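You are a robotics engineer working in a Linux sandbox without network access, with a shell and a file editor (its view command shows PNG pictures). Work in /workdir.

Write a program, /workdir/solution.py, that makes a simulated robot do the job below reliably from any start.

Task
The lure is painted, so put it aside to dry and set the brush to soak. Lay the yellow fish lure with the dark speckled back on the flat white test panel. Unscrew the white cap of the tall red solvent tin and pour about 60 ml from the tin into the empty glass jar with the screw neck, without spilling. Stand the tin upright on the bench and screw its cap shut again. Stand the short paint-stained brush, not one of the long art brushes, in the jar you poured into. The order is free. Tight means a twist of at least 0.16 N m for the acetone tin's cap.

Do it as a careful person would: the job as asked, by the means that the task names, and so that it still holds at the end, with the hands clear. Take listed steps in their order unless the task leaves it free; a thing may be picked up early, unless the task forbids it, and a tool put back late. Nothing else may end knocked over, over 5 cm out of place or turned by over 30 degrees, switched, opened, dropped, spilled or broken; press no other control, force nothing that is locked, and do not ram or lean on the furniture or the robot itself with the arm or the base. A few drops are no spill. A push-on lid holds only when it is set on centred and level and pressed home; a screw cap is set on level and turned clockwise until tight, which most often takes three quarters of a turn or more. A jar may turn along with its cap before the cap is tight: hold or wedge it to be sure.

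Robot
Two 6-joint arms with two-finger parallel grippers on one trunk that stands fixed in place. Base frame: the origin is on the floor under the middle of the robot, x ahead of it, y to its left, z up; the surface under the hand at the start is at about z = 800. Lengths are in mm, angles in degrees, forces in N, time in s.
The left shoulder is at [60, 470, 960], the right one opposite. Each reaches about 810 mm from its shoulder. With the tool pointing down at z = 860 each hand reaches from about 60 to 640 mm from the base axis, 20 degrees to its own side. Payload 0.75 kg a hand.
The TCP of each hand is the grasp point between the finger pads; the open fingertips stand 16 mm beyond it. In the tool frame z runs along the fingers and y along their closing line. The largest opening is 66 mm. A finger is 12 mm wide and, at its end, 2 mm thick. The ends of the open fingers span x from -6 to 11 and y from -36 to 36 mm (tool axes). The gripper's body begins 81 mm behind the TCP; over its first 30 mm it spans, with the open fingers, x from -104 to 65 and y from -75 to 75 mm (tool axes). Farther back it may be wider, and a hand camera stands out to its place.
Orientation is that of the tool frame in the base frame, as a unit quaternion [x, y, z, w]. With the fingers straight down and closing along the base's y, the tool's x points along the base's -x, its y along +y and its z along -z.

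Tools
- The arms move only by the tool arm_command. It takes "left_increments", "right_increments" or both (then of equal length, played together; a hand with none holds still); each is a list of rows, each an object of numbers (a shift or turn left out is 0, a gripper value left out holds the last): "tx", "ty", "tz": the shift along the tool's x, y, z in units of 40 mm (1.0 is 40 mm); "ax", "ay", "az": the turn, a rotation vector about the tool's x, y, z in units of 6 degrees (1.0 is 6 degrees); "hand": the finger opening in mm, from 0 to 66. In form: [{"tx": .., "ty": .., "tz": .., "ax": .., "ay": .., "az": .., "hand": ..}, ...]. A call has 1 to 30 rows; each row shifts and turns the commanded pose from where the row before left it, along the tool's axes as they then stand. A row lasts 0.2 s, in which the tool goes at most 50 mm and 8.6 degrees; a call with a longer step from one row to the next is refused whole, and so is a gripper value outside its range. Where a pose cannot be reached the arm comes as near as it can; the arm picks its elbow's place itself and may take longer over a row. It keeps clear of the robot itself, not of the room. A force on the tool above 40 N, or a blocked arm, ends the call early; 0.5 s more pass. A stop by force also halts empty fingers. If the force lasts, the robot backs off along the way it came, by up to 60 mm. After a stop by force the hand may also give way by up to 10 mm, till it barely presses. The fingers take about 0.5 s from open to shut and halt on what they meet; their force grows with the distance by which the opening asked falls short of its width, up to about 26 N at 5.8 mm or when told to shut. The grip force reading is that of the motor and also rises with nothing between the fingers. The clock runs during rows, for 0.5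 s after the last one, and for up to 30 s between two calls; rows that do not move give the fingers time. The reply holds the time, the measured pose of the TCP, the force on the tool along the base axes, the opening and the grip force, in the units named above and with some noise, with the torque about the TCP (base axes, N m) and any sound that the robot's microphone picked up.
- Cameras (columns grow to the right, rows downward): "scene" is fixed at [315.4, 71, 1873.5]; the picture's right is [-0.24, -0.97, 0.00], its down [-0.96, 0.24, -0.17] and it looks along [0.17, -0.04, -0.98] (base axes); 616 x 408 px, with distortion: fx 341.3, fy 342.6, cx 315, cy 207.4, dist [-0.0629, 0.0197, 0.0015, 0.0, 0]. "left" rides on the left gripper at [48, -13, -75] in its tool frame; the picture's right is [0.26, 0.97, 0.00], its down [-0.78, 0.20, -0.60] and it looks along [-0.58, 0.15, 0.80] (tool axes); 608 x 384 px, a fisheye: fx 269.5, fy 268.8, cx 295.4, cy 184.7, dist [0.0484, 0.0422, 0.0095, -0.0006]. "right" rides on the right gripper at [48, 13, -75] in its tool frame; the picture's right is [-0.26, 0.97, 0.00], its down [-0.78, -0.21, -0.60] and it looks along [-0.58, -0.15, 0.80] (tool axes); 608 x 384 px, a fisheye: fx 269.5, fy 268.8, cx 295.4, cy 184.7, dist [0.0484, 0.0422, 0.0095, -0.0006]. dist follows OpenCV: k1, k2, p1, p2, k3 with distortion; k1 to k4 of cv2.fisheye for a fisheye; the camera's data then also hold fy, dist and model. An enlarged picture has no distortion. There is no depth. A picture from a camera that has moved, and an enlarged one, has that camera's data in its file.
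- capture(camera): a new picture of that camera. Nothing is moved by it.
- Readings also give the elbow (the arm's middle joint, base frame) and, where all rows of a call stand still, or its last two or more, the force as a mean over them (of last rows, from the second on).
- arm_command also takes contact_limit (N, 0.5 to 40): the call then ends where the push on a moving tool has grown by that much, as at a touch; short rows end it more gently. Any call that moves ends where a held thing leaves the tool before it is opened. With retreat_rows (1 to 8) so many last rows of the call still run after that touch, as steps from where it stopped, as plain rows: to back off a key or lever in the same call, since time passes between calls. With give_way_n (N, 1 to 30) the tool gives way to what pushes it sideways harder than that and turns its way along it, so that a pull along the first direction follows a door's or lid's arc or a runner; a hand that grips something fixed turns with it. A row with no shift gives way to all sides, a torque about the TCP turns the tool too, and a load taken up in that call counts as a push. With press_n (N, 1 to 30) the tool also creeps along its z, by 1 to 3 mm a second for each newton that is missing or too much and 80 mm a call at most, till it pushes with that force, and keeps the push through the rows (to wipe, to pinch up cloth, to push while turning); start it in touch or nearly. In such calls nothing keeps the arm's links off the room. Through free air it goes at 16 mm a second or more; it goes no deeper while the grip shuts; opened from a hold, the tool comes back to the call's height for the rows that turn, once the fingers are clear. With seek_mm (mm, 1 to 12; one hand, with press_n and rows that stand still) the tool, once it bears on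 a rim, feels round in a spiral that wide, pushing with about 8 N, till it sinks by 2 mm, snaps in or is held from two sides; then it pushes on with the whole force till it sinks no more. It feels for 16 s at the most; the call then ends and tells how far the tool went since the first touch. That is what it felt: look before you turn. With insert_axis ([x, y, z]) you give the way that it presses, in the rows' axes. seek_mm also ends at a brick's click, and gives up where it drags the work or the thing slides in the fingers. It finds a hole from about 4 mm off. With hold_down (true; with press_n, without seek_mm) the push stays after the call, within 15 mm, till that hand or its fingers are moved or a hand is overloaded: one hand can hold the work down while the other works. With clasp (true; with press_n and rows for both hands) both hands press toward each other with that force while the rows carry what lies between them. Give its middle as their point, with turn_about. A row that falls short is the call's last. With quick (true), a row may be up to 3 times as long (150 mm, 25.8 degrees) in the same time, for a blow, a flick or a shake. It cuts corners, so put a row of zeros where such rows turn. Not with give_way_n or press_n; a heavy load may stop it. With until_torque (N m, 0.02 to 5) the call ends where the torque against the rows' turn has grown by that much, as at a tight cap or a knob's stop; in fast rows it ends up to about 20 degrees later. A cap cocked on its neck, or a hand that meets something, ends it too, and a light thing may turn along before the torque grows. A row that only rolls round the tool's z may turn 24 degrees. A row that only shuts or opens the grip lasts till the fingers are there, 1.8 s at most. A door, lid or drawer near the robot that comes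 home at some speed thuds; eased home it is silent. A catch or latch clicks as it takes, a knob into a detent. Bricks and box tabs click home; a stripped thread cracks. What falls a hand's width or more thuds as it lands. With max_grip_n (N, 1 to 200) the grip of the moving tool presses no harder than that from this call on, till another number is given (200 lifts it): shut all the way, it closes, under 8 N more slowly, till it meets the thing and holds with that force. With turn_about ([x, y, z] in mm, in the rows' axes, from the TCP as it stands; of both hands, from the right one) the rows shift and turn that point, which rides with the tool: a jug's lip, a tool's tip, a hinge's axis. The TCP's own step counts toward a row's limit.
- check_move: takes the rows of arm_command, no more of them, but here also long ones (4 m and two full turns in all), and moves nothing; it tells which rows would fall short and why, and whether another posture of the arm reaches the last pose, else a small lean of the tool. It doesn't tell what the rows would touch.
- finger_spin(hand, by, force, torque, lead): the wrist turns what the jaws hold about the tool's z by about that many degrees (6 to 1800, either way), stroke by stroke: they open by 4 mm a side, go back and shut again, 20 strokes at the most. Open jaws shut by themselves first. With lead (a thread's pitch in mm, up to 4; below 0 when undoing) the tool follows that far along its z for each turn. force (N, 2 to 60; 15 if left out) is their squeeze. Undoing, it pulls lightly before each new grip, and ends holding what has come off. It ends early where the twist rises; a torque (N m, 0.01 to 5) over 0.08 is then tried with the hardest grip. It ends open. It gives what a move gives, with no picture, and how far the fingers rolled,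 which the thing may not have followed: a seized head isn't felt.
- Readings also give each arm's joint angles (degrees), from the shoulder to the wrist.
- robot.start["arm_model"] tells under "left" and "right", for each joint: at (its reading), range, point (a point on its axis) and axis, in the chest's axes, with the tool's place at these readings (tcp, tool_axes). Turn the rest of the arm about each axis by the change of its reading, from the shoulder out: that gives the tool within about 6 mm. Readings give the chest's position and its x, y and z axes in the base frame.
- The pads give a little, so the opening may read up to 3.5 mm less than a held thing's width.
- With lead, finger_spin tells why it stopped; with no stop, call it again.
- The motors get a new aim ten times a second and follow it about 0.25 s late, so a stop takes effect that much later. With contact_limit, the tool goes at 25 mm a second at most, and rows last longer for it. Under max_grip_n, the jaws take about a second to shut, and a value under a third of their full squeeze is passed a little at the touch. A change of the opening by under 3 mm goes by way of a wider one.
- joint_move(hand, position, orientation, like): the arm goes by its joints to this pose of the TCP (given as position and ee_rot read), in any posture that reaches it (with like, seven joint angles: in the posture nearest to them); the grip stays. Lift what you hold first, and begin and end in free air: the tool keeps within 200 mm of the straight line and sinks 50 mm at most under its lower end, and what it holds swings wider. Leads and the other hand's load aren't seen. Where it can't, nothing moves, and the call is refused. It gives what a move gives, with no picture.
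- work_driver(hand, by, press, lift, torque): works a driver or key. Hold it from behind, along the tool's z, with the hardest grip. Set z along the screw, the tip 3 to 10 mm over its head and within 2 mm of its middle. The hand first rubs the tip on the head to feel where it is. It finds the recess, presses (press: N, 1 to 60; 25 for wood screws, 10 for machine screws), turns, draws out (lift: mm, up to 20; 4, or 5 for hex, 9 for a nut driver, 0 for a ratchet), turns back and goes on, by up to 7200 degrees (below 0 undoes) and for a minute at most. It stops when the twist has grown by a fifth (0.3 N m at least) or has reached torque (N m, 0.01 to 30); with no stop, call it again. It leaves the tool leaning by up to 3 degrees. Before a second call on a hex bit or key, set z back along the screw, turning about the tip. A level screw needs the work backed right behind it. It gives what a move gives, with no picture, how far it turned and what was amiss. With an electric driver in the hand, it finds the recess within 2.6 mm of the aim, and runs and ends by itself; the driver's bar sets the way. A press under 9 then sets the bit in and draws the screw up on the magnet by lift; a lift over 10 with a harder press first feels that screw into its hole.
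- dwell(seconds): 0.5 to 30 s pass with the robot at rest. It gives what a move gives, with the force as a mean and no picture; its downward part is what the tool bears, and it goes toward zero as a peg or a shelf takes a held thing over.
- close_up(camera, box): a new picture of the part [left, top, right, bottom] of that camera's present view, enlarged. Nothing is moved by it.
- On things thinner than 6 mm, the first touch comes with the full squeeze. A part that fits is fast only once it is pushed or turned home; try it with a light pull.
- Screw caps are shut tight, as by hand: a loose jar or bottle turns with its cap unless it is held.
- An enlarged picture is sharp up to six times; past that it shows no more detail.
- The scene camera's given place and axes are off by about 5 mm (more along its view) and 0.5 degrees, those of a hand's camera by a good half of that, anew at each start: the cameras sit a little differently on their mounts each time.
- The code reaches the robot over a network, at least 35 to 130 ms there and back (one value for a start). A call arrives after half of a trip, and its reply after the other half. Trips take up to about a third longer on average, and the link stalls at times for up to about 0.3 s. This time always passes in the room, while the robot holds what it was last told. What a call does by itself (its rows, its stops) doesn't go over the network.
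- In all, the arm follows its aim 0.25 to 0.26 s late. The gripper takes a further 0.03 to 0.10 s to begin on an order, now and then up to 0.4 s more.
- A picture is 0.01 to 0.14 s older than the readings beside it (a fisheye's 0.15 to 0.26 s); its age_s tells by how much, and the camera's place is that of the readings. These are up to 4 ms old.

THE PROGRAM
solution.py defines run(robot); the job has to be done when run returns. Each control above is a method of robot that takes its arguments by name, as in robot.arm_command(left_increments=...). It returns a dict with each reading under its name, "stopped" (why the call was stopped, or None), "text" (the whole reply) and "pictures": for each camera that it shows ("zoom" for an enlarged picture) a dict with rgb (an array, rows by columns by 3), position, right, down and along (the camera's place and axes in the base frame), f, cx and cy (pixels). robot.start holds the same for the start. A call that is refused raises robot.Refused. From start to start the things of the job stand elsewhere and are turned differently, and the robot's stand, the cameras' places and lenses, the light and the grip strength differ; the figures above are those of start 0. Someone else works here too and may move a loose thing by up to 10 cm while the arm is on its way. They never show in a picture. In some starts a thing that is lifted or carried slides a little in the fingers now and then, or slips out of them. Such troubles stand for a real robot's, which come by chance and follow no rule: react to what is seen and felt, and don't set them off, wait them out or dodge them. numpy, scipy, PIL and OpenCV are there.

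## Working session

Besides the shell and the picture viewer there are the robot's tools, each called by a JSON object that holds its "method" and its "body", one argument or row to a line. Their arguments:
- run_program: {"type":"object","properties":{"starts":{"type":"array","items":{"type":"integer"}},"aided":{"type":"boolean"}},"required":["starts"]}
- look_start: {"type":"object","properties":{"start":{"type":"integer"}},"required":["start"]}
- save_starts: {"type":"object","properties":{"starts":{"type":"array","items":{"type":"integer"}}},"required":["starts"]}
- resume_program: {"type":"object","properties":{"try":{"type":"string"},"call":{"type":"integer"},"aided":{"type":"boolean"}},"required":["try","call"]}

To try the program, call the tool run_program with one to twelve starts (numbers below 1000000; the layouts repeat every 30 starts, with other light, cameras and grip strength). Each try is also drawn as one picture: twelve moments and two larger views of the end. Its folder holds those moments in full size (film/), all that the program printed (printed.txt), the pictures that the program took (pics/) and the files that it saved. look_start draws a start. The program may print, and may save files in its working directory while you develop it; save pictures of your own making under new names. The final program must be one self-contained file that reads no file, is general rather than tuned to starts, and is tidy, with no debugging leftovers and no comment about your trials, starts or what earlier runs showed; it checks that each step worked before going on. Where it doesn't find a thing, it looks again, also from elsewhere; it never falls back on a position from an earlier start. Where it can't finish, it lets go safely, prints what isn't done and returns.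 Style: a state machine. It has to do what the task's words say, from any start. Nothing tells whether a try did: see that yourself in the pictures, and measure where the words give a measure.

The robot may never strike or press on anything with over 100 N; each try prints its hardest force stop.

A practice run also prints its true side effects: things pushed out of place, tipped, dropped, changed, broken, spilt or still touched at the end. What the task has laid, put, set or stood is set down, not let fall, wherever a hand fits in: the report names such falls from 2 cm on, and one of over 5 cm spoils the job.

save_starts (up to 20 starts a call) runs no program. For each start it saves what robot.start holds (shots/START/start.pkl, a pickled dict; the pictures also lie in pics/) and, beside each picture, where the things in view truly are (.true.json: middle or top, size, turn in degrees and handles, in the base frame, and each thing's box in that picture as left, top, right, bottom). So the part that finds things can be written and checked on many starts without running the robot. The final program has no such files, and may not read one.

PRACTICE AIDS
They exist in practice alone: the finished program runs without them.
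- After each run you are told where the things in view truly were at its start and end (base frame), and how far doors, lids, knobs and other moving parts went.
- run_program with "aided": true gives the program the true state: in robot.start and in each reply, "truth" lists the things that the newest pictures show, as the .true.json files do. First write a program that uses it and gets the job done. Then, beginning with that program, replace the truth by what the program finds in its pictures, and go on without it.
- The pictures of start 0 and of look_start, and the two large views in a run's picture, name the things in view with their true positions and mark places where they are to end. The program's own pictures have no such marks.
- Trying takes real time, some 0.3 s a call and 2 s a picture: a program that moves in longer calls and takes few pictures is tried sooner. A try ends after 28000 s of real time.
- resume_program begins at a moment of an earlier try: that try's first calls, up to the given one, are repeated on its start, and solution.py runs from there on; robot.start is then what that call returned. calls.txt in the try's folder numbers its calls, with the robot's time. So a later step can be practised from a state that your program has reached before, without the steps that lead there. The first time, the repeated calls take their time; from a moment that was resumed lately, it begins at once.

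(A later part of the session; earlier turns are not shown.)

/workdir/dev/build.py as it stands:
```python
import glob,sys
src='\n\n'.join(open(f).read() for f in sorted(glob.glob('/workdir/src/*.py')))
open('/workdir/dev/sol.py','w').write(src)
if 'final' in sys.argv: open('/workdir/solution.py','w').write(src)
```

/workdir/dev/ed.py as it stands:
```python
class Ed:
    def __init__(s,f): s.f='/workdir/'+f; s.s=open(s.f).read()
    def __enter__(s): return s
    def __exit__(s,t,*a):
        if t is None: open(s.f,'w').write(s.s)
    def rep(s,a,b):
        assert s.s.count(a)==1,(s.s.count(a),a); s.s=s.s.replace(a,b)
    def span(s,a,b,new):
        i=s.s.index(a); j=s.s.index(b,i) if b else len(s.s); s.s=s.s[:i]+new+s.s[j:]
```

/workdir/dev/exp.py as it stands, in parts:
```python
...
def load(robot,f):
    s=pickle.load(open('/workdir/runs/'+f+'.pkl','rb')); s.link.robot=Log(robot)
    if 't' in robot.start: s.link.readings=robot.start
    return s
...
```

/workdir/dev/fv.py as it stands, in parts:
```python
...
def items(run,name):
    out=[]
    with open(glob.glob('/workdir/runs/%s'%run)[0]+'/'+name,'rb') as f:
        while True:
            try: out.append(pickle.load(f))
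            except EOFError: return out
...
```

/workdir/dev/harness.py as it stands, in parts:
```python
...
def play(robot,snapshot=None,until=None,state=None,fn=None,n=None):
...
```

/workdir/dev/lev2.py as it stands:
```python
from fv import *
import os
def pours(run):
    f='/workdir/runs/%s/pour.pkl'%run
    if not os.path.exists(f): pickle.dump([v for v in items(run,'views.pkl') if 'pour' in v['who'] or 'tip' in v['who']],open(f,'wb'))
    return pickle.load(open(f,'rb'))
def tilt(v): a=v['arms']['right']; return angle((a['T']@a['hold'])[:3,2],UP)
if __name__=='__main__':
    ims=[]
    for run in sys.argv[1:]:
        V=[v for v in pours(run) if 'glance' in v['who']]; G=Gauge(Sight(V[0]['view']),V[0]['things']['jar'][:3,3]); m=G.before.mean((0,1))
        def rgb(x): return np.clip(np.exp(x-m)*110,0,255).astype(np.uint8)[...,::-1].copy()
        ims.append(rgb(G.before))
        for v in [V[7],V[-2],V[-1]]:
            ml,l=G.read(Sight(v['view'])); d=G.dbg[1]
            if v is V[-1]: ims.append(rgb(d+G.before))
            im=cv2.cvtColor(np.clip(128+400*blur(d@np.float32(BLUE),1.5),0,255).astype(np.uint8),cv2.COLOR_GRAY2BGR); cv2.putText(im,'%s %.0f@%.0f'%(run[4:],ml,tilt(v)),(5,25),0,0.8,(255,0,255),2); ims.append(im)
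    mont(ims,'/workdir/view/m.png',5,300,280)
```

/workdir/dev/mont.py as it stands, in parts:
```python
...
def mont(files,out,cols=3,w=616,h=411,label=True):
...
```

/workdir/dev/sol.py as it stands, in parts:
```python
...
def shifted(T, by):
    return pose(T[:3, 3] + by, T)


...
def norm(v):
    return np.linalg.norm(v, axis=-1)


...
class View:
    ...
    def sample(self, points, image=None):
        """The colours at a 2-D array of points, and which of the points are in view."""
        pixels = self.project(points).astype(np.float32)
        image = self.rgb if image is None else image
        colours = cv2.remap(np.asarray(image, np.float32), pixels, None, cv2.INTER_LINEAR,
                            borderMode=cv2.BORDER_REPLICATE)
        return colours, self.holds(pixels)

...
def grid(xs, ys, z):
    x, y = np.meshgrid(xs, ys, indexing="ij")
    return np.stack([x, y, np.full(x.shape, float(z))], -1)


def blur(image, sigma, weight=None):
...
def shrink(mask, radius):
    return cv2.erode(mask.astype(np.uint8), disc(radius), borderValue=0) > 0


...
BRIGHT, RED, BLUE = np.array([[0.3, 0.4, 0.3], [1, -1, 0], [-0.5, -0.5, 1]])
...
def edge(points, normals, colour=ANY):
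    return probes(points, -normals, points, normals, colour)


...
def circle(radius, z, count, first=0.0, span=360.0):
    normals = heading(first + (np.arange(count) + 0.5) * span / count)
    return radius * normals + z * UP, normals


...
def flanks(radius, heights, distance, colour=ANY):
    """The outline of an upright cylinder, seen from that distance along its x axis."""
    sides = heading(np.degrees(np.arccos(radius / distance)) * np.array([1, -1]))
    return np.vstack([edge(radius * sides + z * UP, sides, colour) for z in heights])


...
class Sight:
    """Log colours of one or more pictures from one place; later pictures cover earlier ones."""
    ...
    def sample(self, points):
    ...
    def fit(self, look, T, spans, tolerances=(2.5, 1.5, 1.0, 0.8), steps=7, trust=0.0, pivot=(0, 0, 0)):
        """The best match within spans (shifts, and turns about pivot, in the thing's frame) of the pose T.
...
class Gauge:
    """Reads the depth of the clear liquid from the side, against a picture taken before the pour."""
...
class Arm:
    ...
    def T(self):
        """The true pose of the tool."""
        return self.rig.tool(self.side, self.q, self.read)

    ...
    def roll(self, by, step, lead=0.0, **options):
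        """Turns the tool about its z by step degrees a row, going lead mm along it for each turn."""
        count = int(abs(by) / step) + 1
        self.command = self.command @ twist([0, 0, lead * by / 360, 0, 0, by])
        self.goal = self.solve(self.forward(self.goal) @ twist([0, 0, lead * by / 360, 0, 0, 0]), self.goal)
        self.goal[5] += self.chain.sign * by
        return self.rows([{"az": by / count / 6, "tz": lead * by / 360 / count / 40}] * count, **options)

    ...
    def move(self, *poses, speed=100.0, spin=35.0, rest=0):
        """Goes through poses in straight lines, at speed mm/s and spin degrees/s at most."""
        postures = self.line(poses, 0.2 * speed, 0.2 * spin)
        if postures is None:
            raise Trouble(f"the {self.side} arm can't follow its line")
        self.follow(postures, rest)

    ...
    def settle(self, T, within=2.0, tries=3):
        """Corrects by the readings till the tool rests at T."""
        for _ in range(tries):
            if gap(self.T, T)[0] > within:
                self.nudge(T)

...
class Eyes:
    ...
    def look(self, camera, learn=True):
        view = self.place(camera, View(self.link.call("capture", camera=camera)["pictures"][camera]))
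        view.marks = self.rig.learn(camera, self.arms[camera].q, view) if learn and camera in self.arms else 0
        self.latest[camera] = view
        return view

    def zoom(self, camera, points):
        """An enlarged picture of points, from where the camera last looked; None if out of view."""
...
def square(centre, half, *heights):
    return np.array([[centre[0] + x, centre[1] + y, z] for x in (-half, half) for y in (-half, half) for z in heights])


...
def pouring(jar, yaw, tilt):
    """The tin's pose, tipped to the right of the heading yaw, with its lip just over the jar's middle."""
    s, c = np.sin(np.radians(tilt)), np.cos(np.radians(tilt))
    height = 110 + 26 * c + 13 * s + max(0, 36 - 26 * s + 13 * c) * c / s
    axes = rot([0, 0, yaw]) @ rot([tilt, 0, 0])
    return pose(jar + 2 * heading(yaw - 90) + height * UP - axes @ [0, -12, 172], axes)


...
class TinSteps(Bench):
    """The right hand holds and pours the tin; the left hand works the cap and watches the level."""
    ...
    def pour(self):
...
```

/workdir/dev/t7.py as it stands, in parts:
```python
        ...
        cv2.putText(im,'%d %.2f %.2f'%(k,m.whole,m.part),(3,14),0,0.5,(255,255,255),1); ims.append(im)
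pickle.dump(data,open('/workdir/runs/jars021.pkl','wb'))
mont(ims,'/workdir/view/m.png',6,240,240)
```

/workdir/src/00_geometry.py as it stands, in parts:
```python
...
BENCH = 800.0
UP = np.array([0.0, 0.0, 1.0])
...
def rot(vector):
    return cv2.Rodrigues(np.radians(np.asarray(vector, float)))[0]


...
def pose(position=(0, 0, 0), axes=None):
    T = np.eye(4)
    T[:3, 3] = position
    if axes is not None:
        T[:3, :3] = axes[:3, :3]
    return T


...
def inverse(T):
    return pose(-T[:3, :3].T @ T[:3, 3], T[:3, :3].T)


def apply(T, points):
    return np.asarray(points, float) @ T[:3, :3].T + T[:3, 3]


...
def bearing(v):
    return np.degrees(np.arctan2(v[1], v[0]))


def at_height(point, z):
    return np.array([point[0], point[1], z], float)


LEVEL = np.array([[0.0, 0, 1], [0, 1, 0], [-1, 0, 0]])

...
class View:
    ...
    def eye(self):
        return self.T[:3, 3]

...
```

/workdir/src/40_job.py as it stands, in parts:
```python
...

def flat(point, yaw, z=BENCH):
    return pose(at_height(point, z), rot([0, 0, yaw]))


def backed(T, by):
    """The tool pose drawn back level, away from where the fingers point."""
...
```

View /workdir/view/m.png

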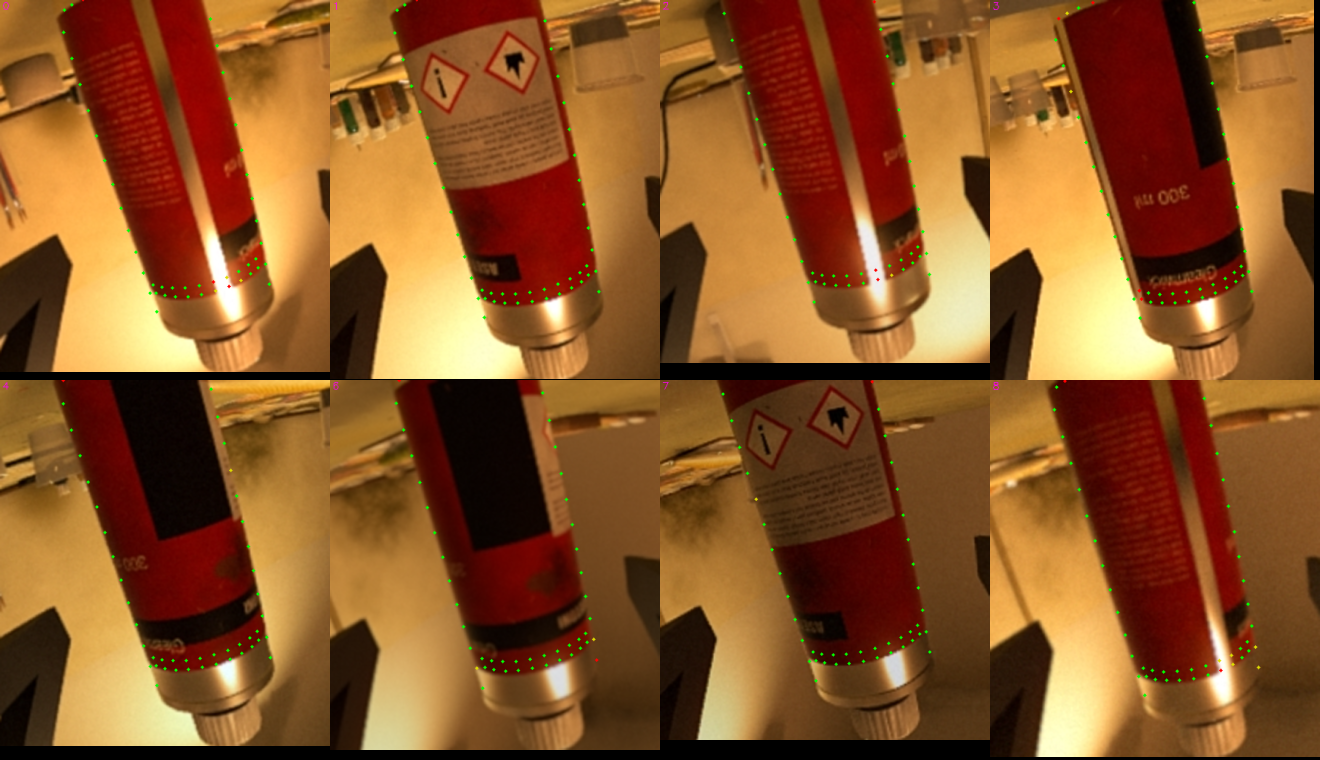

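```bash
cd /workdir/dev && cat > lev3.py <<'E'
from lev2 import *
np.set_printoptions(precision=2,suppress=True,linewidth=200)
ims=[]
for k in [0,1,2,3,4,6,7,8,9,10,11,12]:
    V=[v for v in pours('021_start%d'%k) if 'glance' in v['who']]; G=Gauge(Sight(V[0]['view']),V[0]['things']['jar'][:3,3])
    out=''
    b,sb=Sight(V[3]['view']).sample(G.plane)
    for v in V[4::2]+V[-1:]:
        n,sn=Sight(v['view']).sample(G.plane); seen=shrink(sb&sn,6)
        d=[np.tanh((blur(i,1.2)-blur(i,5))@np.float32(BRIGHT)/0.08)*seen for i in (n,b)]
        S=cv2.matchTemplate(d[0],d[1][16:-16,16:-16],cv2.TM_CCORR_NORMED); _,l,_,at=cv2.minMaxLoc(S)
        out+=' %.2f/%.2f(%d,%d)'%(S[16,16],l,at[0]-16,at[1]-16)
    print(k,'fit %.2f %.2f'%G.match[1:],'d %.0f'%norm(G.eye),out)
    m=b.mean((0,1)); rgb=lambda x: np.clip(np.exp(x-m)*110,0,255).astype(np.uint8)[...,::-1].copy()
    if k in (1,3,7,10): ims+=[rgb(b),rgb(Sight(V[-2]['view']).sample(G.plane)[0]),rgb(n),cv2.cvtColor(np.clip(128+400*blur((n-b)@np.float32(BLUE),1.5),0,255).astype(np.uint8),cv2.COLOR_GRAY2BGR)]
mont(ims,'/workdir/view/m.png',4,330,300)
E
python3 lev3.py
```

```text
0 fit 0.54 0.90 d 368  0.81/0.81(0,1) 0.77/0.77(1,0) 0.59/0.62(-1,1) 0.44/0.48(-1,1) 0.38/0.46(0,3) 0.38/0.46(0,3)
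1 fit 0.48 0.97 d 308  0.82/0.84(0,-1) 0.75/0.77(-1,0) 0.65/0.67(-1,0) 0.48/0.51(-1,0) 0.43/0.48(-1,3) 0.43/0.48(-1,3)
2 fit 0.48 0.91 d 307  0.92/0.92(0,0) 0.88/0.88(0,0) 0.75/0.75(-1,0) 0.54/0.54(0,0) 0.56/0.56(0,0) 0.56/0.56(0,0)
3 fit 0.57 0.97 d 311  0.82/0.82(0,0) 0.76/0.79(0,1) 0.62/0.66(0,1) 0.53/0.56(0,1) 0.52/0.54(-1,1) 0.52/0.54(-1,1)
4 fit 0.39 0.89 d 309  0.94/0.94(0,0) 0.77/0.82(1,-1) 0.71/0.75(0,-1) 0.51/0.53(1,0) 0.49/0.50(0,-1) 0.49/0.50(0,-1)
6 fit 0.49 0.92 d 312  0.94/0.94(0,0) 0.84/0.84(0,0) 0.68/0.68(0,0) 0.48/0.49(0,-1) 0.51/0.51(0,-1)
7 fit 0.51 0.90 d 313  0.86/0.86(0,0) 0.66/0.81(2,-1) 0.66/0.67(1,0) 0.47/0.48(1,0) 0.41/0.43(1,-1) 0.41/0.44(1,-1) 0.41/0.44(1,-1)
8 fit 0.44 0.94 d 313  0.85/0.87(0,1) 0.77/0.79(0,-1) 0.61/0.63(0,-1) 0.48/0.51(0,-1) 0.50/0.52(0,-1)
9 fit 0.62 0.95 d 316  0.85/0.95(0,-1) 0.82/0.84(0,-1) 0.71/0.74(-1,-1) 0.46/0.50(-2,0) 0.42/0.48(-2,0) 0.42/0.48(-2,0)
10 fit 0.38 0.94 d 310  0.90/0.93(0,-1) 0.77/0.90(1,-1) 0.85/0.85(0,0) 0.55/0.62(0,-2) 0.42/0.61(-1,-3) 0.42/0.61(-1,-3)
11 fit 0.41 0.91 d 319  0.95/0.95(0,0) 0.84/0.88(1,1) 0.84/0.84(0,0) 0.60/0.60(0,0) 0.60/0.60(0,0) 0.60/0.60(0,0)
12 fit 0.55 0.94 d 305  0.87/0.87(0,0) 0.80/0.81(1,1) 0.68/0.69(0,1) 0.48/0.48(0,1) 0.44/0.46(-1,2) 0.44/0.46(-1,2)
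```

View /workdir/view/m.png

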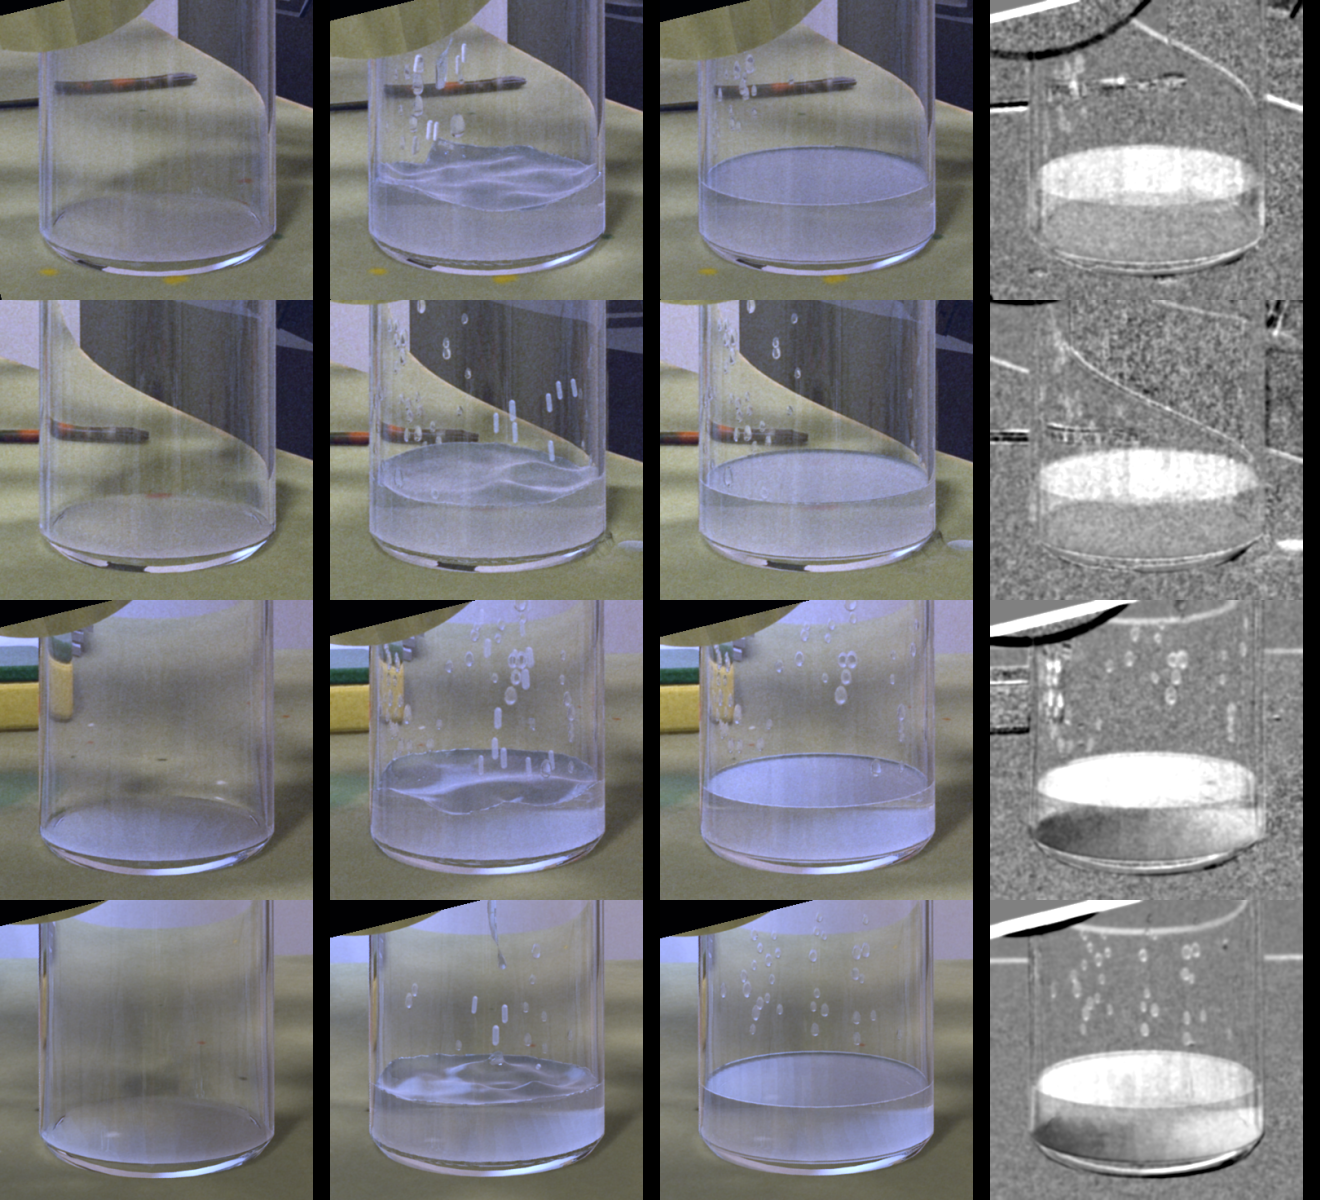

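```bash
cd /workdir && cat > src/16_gauge.py <<'E'
class Gauge:
    """Reads the depth of the clear liquid from the side, against a picture of the empty jar."""

    FLOOR, BORE, CELL = 3.5, 33.5, 0.25
    ML_PER_MM = np.pi * BORE ** 2 / 1000

    def __init__(self, sight, foot):
        toward = sight.eye - foot
        self.look = np.vstack([flanks(36, range(8, 60, 4), norm(toward[:2])),
                               edge(circle(self.BORE, self.FLOOR, 12, 120, 120)[0], UP),
                               edge(circle(35, 0.5, 12, -50, 100)[0], UP)])
        self.T = sight.fit(self.look, flat(foot, bearing(toward)), [0, 9, 5, 0, 0, 0], (1.0, 0.7, 0.5), 19).T
        self.eye = apply(inverse(self.T), sight.eye)
        y, z = np.meshgrid(np.arange(-42, 42, self.CELL), np.arange(60, -16, -self.CELL))
        self.plane = apply(self.T, np.stack([0 * y, y, z], -1))
        self.before, self.seen = sight.sample(self.plane)

    def sees_jar(self, sight):
        return sight.fit(self.look, self.T, [0, 3, 1.5, 0, 0, 0], (1.0, 0.7)).whole > 0.2

    def along(self, image, first, heights):
        """The image's mean along an arc of the jar's wall, for each height."""
        d = circle(self.BORE, 0, 40, first, 130)[0] + heights[:, None, None] * UP - self.eye
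        points = self.eye - d * (self.eye[0] / d[..., :1])
        pixels = np.stack([points[..., 1] + 42, 60 - points[..., 2]], -1) / self.CELL
        return cv2.remap(image, pixels.astype(np.float32), None, cv2.INTER_LINEAR).mean(1)

    def read(self, sight):
        """The ml in the jar; 0 if no surface shows."""
        now, seen = sight.sample(self.plane)
        new, old = (np.tanh((blur(image, 1.2) - blur(image, 5)) @ np.float32(BRIGHT) / 0.08) * shrink(seen & self.seen, 6)
                    for image in (now, self.before))
        x, y = cv2.minMaxLoc(cv2.matchTemplate(new, old[6:-6, 6:-6], cv2.TM_CCORR_NORMED))[3]
        change = np.roll(now, (6 - y, 6 - x), (0, 1)) - self.before
        greyer = blur(np.tanh(blur(change @ np.float32(BLUE), 2) / 0.2), 3)
        rise = np.roll(greyer, 7, 0) - np.roll(greyer, -7, 0)
        heights = np.arange(self.FLOOR, 45, 0.1)
        scores = self.along(rise, -65, heights) - 2 * self.along(rise, 115, heights)
        return self.ML_PER_MM * (heights[scores.argmax()] - self.FLOOR) if scores.max() > 0.7 else 0.0
E
cd dev; python3 - <<'E'
from ed import Ed
with Ed('src/40_job.py') as e:
    e.rep('''def flat(point, yaw, z=BENCH):
    return pose(at_height(point, z), rot([0, 0, yaw]))


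''','')
with Ed('src/00_geometry.py') as e:
    e.rep('''LEVEL = np''','''def flat(point, yaw, z=BENCH):
    return pose(at_height(point, z), rot([0, 0, yaw]))


LEVEL = np''')
E
python3 build.py; cat > lev3.py <<'E'
from lev2 import *
for k in [0,1,2,3,4,6,7,8,9,10,11,12]:
    V=[v for v in pours('021_start%d'%k) if 'glance' in v['who']][2:]; G=Gauge(Sight(V[0]['view']),V[0]['things']['jar'][:3,3])
    out=''; w=[]
    for v in V[1:]:
        S=Sight(v['view']); ml=G.read(S); w.append(S.fit(G.look, G.T, [0, 3, 1.5, 0, 0, 0], (1.0, 0.7))[1:])
        if ml or tilt(v)>82: out+=' %.0f@%.1f'%(ml,tilt(v))
    off=[S.fit(G.look, G.T@pose(d), [0, 3, 1.5, 0, 0, 0], (1.0, 0.7))[1:] for d in ([0,10,0],[0,-10,0],[0,20,5])]
    print(k,np.min(w,0).round(2),np.max(off,0).round(2),out)
E
python3 lev3.py
```

```text
0 [0.46 0.9 ] [0.23 0.78]  0@85.3 47@89.2 51@89.2 61@89.8 61@69.5
1 [0.43 0.93] [0.18 0.72]  0@84.9 33@89.1 46@89.5 54@90.3 56@70.5
2 [0.38 0.88] [0.13 0.68]  0@84.9 36@88.9 48@88.9 52@88.9 50@69.0
3 [0.47 0.96] [0.22 0.78]  0@85.3 38@89.4 53@89.4 62@89.4 55@69.1
4 [0.35 0.84] [0.13 0.73]  0@83.0 16@86.1 41@89.0 50@89.0 51@68.8
6 [0.31 0.87] [0.09 0.66]  0@84.2 33@88.2 52@88.2 45@68.3
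7 [0.36 0.89] [0.17 0.71]  0@84.9 28@87.9 39@87.9 43@87.9 44@88.5 59@88.8 50@68.9
8 [0.33 0.88] [0.14 0.66]  0@84.7 28@88.9 45@88.9 41@68.9
9 [0.43 0.91] [0.09 0.64]  0@84.2 26@87.0 29@87.0 45@88.5 44@68.3
10 [0.42 0.91] [0.11 0.66]  0@83.2 0@86.2 39@89.3 52@89.3 52@69.0
11 [0.31 0.86] [0.1  0.66]  0@83.1 10@86.0 34@88.4 45@88.4 39@68.6
12 [0.48 0.9 ] [0.26 0.79]  0@84.1 38@88.4 51@89.9 59@90.0 60@69.3
```

```bash
cd /workdir/dev
cat > t9.py <<'E'
from lev2 import *
ims=[]
for k,e,a,b,c in pickle.load(open('/workdir/runs/jars021.pkl','rb')):
    if k not in (2,3,4,6,8,9): continue
    V=[v for v in pours('021_start%d'%k) if 'glance' in v['who']]; v=V[-2]; A=v['arms']['right']; tin=A['T']@A['hold']
    j=a['things']['jar'][:3,3]; off=j-at_height(v['truth']['jar'],800); true=shifted(tin,v['truth']['tin'][:3]+off-apply(tin,[0,0,86]))
    for w in (e,a):
        im,_=w['view'].sample(grid(j[0]-np.arange(-55,55,.3),j[1]-np.arange(-55,55,.3),900)); im=np.clip(im/im.mean((0,1))*110,0,255).astype(np.uint8)[...,::-1].copy()
        if w is a:
            p=[((j-apply(true,[0,-12,z]))[[1,0]]+55)/.3 for z in (150,172)]
            cv2.arrowedLine(im,tuple(p[0].astype(int).tolist()),tuple(p[1].astype(int).tolist()),(0,255,0),1); print(k,apply(true,[0,-12,172])-j)
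        cv2.putText(im,str(k),(3,14),0,0.5,(255,255,255),1); ims.append(im)
mont(ims,'/workdir/view/m.png',4,366,366)
E
python3 t9.py
```

```text
2 [ -1.33676696  -5.97443189 126.62689912]
3 [ 2.88272325e-02 -2.12322197e+00  1.28881278e+02]
4 [ -6.81341993   0.23280151 128.42953904]
6 [ -1.13956941  -4.15498318 129.77127628]
8 [ -6.41243364  -3.17040912 130.71259047]
9 [ -2.86562381  -2.39599494 127.22097554]
```

View /workdir/view/m.png

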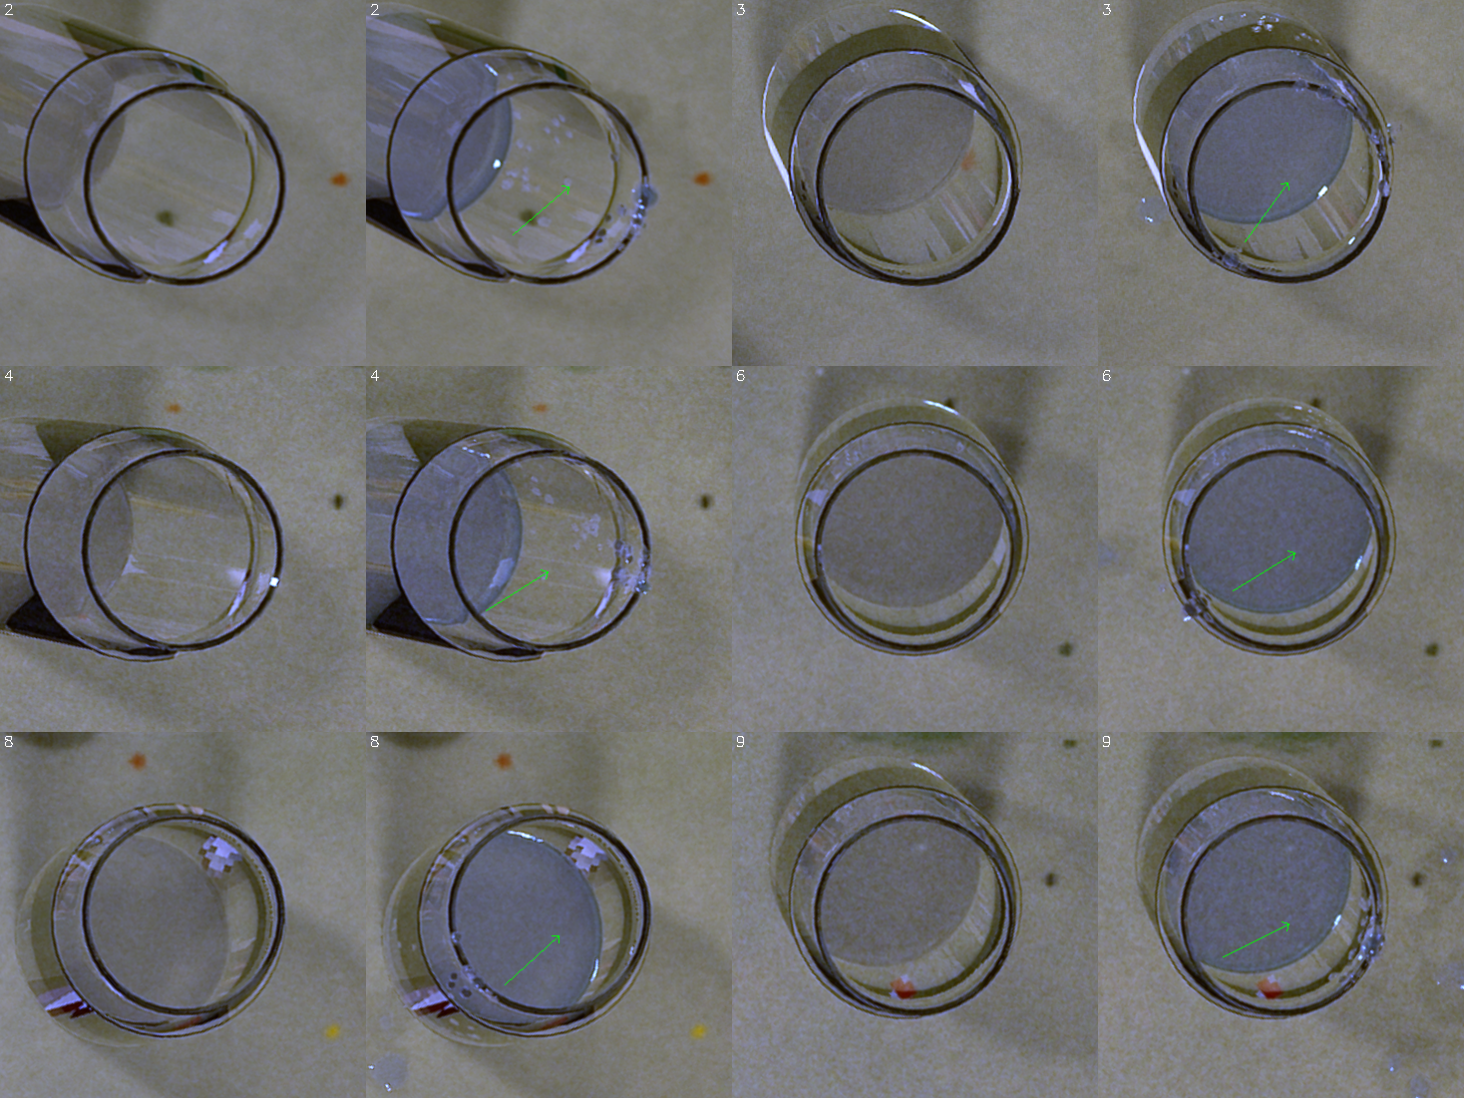

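```bash
cd /workdir && ls runs/021_start9 runs/021_start8 | grep pour; cat > dev/x1.py <<'E'
from harness import *
def film(job):
    def tip(self,jar,yaw):
        arm=self.right
        tool=lambda t: pouring(jar,yaw,t)@inverse(arm.hold)
        def shots(n):
            for i in range(n): self.eyes.zoom('left',square(jar,45,BENCH+60,BENCH+150))
        arm.move(tool(60),spin=20,rest=1); arm.settle(tool(60),2); self.eyes.look('left')
        arm.move(tool(70),tool(80),spin=10,rest=2)
        for t in (84,86,88,90):
            arm.move(tool(t),spin=5); shots(6 if t>84 else 1)
        arm.move(tool(86),spin=15); shots(3)
        arm.move(tool(76),spin=15); shots(2)
    TinSteps.tip=tip
    TinSteps.stand_tin=lambda s:None
    job.pour()
    job.eyes.zoom('scene',square(job.things['jar'][:3,3],80,BENCH,BENCH+100))
E
python3 dev/build.py; f=$(ls runs/021_start9 | grep _pour | sed s/.pkl//); cat > solution.py <<E
import sys; sys.path.insert(0,'/workdir/dev')
from x1 import *
def run(robot): play(robot,'021_start9/$f',fn=film)
E
echo $f
```

```text
pour.pkl
s101_pour.pkl
pour.pkl
s103_pour.pkl
s103_pour
```

```bash
cd /workdir && ls runs/021_start9 | grep _pour; cat solution.py
```

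```text
s103_pour.pkl
import sys; sys.path.insert(0,'/workdir/dev')
from x1 import *
def run(robot): play(robot,'021_start9/s103_pour',fn=film)
```

{"method": "resume_program", "body": {
  "try": "021_start9",
  "call": 103,
  "aided": true
}}

```text
start 9: the program ran to its end; ended at 246 s after 42 calls; force stops 0; side effects: acetone is still touched; acetone/cap is still touched; picture: runs/022_start9/film.png
truly, at the start (base frame, mm): yellow zander lure middle [358.0, 147.0, 810.0], turned 117.0 degrees; white test panel middle [569.0, 165.0, 802.0], turned -69.0 degrees; acetone tin middle [307.0, -47.0, 886.0], turned 58.0 degrees; waste paint jar middle [466.0, -273.0, 850.0], turned -65.0 degrees; painting bench top top [695.0, 250.0, 800.0], turned -90.0 degrees; stained paint brush middle [354.0, -154.0, 803.0], turned -98.0 degrees; acetone tin's cap middle [307.0, -47.0, 965.0], turned 58.0 degrees; plastic mixing cup middle [535.0, 15.0, 821.0], turned -90.0 degrees; china pot of red paint middle [540.0, -90.0, 815.0], turned -90.0 degrees; plastic mixing cup middle [580.0, 70.0, 821.0], turned -90.0 degrees
truly, at the end (base frame, mm): yellow zander lure middle [573.0, 160.0, 814.0], turned -69.0 degrees; white test panel middle [567.0, 164.0, 802.0], turned -69.0 degrees; acetone tin middle [416.0, -184.0, 919.0], turned 19.0 degrees; waste paint jar middle [466.0, -273.0, 850.0], turned -65.0 degrees; painting bench top top [695.0, 250.0, 800.0], turned -90.0 degrees; stained paint brush middle [354.0, -154.0, 803.0], turned -98.0 degrees; acetone tin's cap middle [239.0, 564.0, 1108.0], turned 179.0 degrees; china pot of red paint middle [540.0, -90.0, 815.0], turned -90.0 degrees; clean stirring stick middle [625.0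, -130.0, 801.0], turned -94.0 degrees; plastic mixing cup middle [535.0, 15.0, 821.0], turned -90.0 degrees; clean stirring stick middle [641.0, -132.0, 801.0], turned -91.0 degrees; airbrush stand middle [640.0, -270.0, 867.0], turned -90.0 degrees; plastic mixing cup middle [600.0, -10.0, 821.0], turned -90.0 degrees; clean stirring stick middle [657.0, -134.0, 801.0], turned -88.0 degrees; clean stirring stick middle [673.0, -136.0, 801.0], turned -85.0 degrees; sponge middle [550.0, -440.0, 816.0]
```

```bash
cd /workdir/dev && cat > t10.py <<'E'
from lev2 import *
ims=[]
for v in items(sys.argv[1],'views.pkl'):
    if 'shots' not in v['who']: continue
    j=v['things']['jar'][:3,3]; T=flat(j,bearing(v['view'].eye-j)); y,z=np.meshgrid(np.arange(-45,45,.4),np.arange(150,60,-.4))
    im,_=v['view'].sample(apply(T,np.stack([0*y,y,z],-1))); im=np.clip(im/im.mean((0,1))*110,0,255).astype(np.uint8)[...,::-1].copy()
    cv2.putText(im,'%.1f'%tilt(v),(3,14),0,0.5,(0,255,0),1); ims.append(im)
mont(ims,'/workdir/view/m.png',6,225,225)
E
python3 t10.py 022_start9
```

```text
(no output)
```

View /workdir/view/m.png

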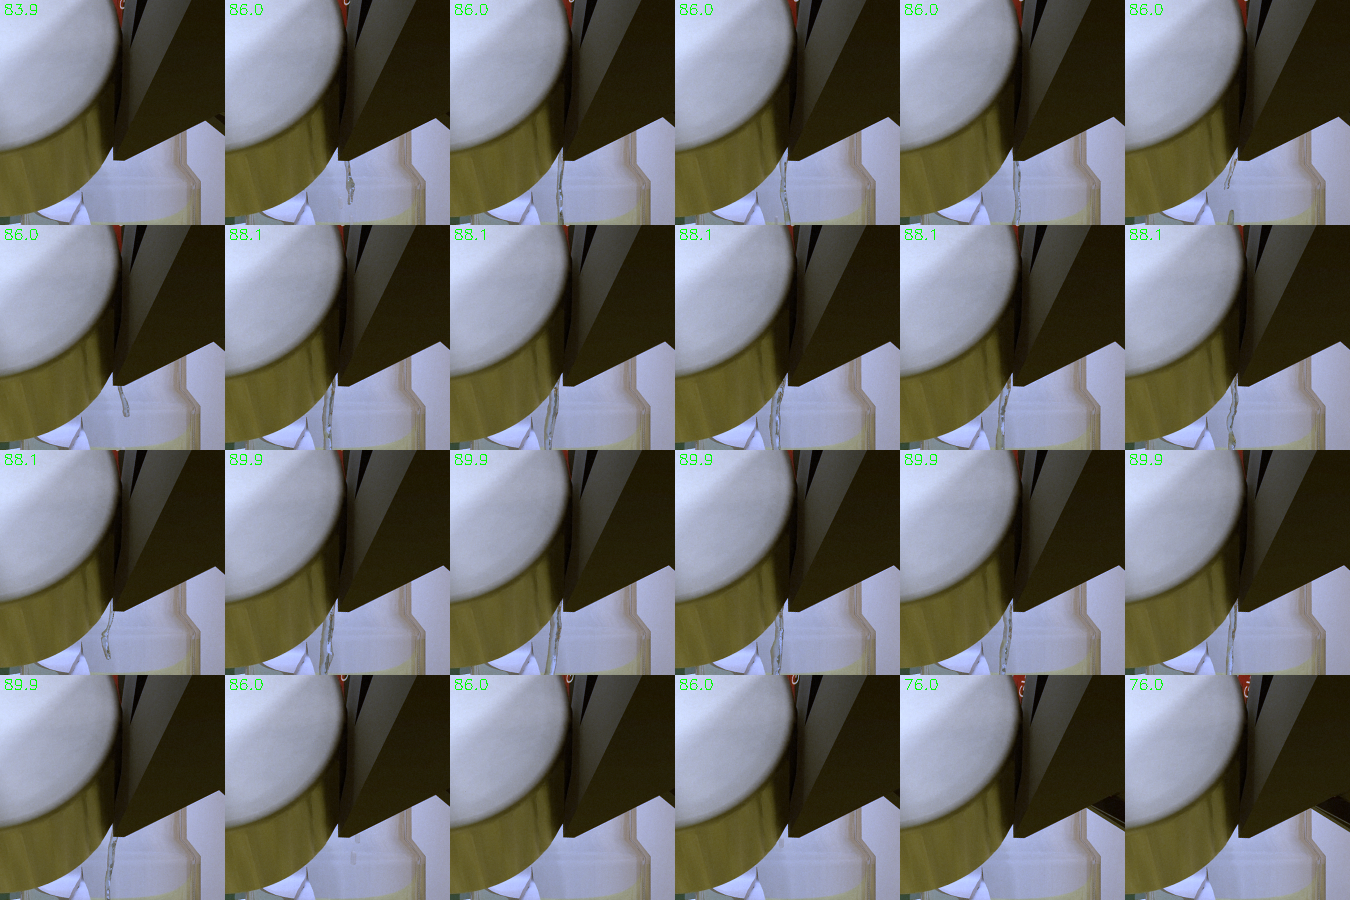

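```bash
cd /workdir/dev && python3 - <<'E'
from ed import Ed
with Ed('dev/x1.py') as e:
    e.rep("arm.settle(tool(60),2); self","arm.settle(tool(60),2); self.left.move(shifted(self.left.T,80*UP),rest=2); self")
    e.rep("for t in (84,86,88,90):\n            arm.move(tool(t),spin=5); shots(6 if t>84 else 1)","for t in (84,85.5,87,88.5,90):\n            arm.move(tool(t),spin=5); shots(6 if t>84 else 1)")
E
```

```text
(no output)
```

{"method": "resume_program", "body": {
  "try": "021_start9",
  "call": 103,
  "aided": true
}}

```text
start 9: the program ran to its end; ended at 250 s after 50 calls; force stops 0; side effects: acetone is still touched; acetone/cap is still touched; picture: runs/023_start9/film.png
truly, at the start (base frame, mm): yellow zander lure middle [358.0, 147.0, 810.0], turned 117.0 degrees; white test panel middle [569.0, 165.0, 802.0], turned -69.0 degrees; acetone tin middle [307.0, -47.0, 886.0], turned 58.0 degrees; waste paint jar middle [466.0, -273.0, 850.0], turned -65.0 degrees; painting bench top top [695.0, 250.0, 800.0], turned -90.0 degrees; stained paint brush middle [354.0, -154.0, 803.0], turned -98.0 degrees; acetone tin's cap middle [307.0, -47.0, 965.0], turned 58.0 degrees; plastic mixing cup middle [535.0, 15.0, 821.0], turned -90.0 degrees; china pot of red paint middle [540.0, -90.0, 815.0], turned -90.0 degrees; plastic mixing cup middle [580.0, 70.0, 821.0], turned -90.0 degrees
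truly, at the end (base frame, mm): yellow zander lure middle [573.0, 160.0, 814.0], turned -69.0 degrees; white test panel middle [567.0, 164.0, 802.0], turned -69.0 degrees; acetone tin middle [416.0, -183.0, 919.0], turned 19.0 degrees; waste paint jar middle [466.0, -273.0, 850.0], turned -65.0 degrees; painting bench top top [695.0, 250.0, 800.0], turned -90.0 degrees; stained paint brush middle [354.0, -154.0, 803.0], turned -98.0 degrees; acetone tin's cap middle [238.0, 565.0, 1105.0], turned -163.0 degrees; china pot of red paint middle [540.0, -90.0, 815.0], turned -90.0 degrees; clean stirring stick middle [625.0, -130.0, 801.0], turned -94.0 degrees; plastic mixing cup middle [535.0, 15.0, 821.0], turned -90.0 degrees; clean stirring stick middle [641.0, -132.0, 801.0], turned -91.0 degrees; airbrush stand middle [640.0, -270.0, 867.0], turned -90.0 degrees; plastic mixing cup middle [600.0, -10.0, 821.0], turned -90.0 degrees; clean stirring stick middle [657.0, -134.0, 801.0], turned -88.0 degrees; clean stirring stick middle [673.0, -136.0, 801.0], turned -85.0 degrees; sponge middle [550.0, -440.0, 816.0]
```

```bash
cd /workdir/dev && cat >> t10.py <<'E'
for r in sys.argv[1:]:
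    im=items(r,'views.pkl')[-1]['view'].rgb; ims.append(np.clip(im/im.mean((0,1))*110,0,255).astype(np.uint8)[...,::-1].copy())
n=len(sys.argv)-1
mont(ims[:-n],'/workdir/view/m.png',6,225,225); a=cv2.imread('/workdir/view/m.png'); mont(ims[-n:],'/workdir/view/m.png',2,675,420); cv2.imwrite('/workdir/view/m.png',np.vstack([a,cv2.imread('/workdir/view/m.png')]))
E
python3 t10.py 023_start9 022_start9
```

```text
(no output)
```

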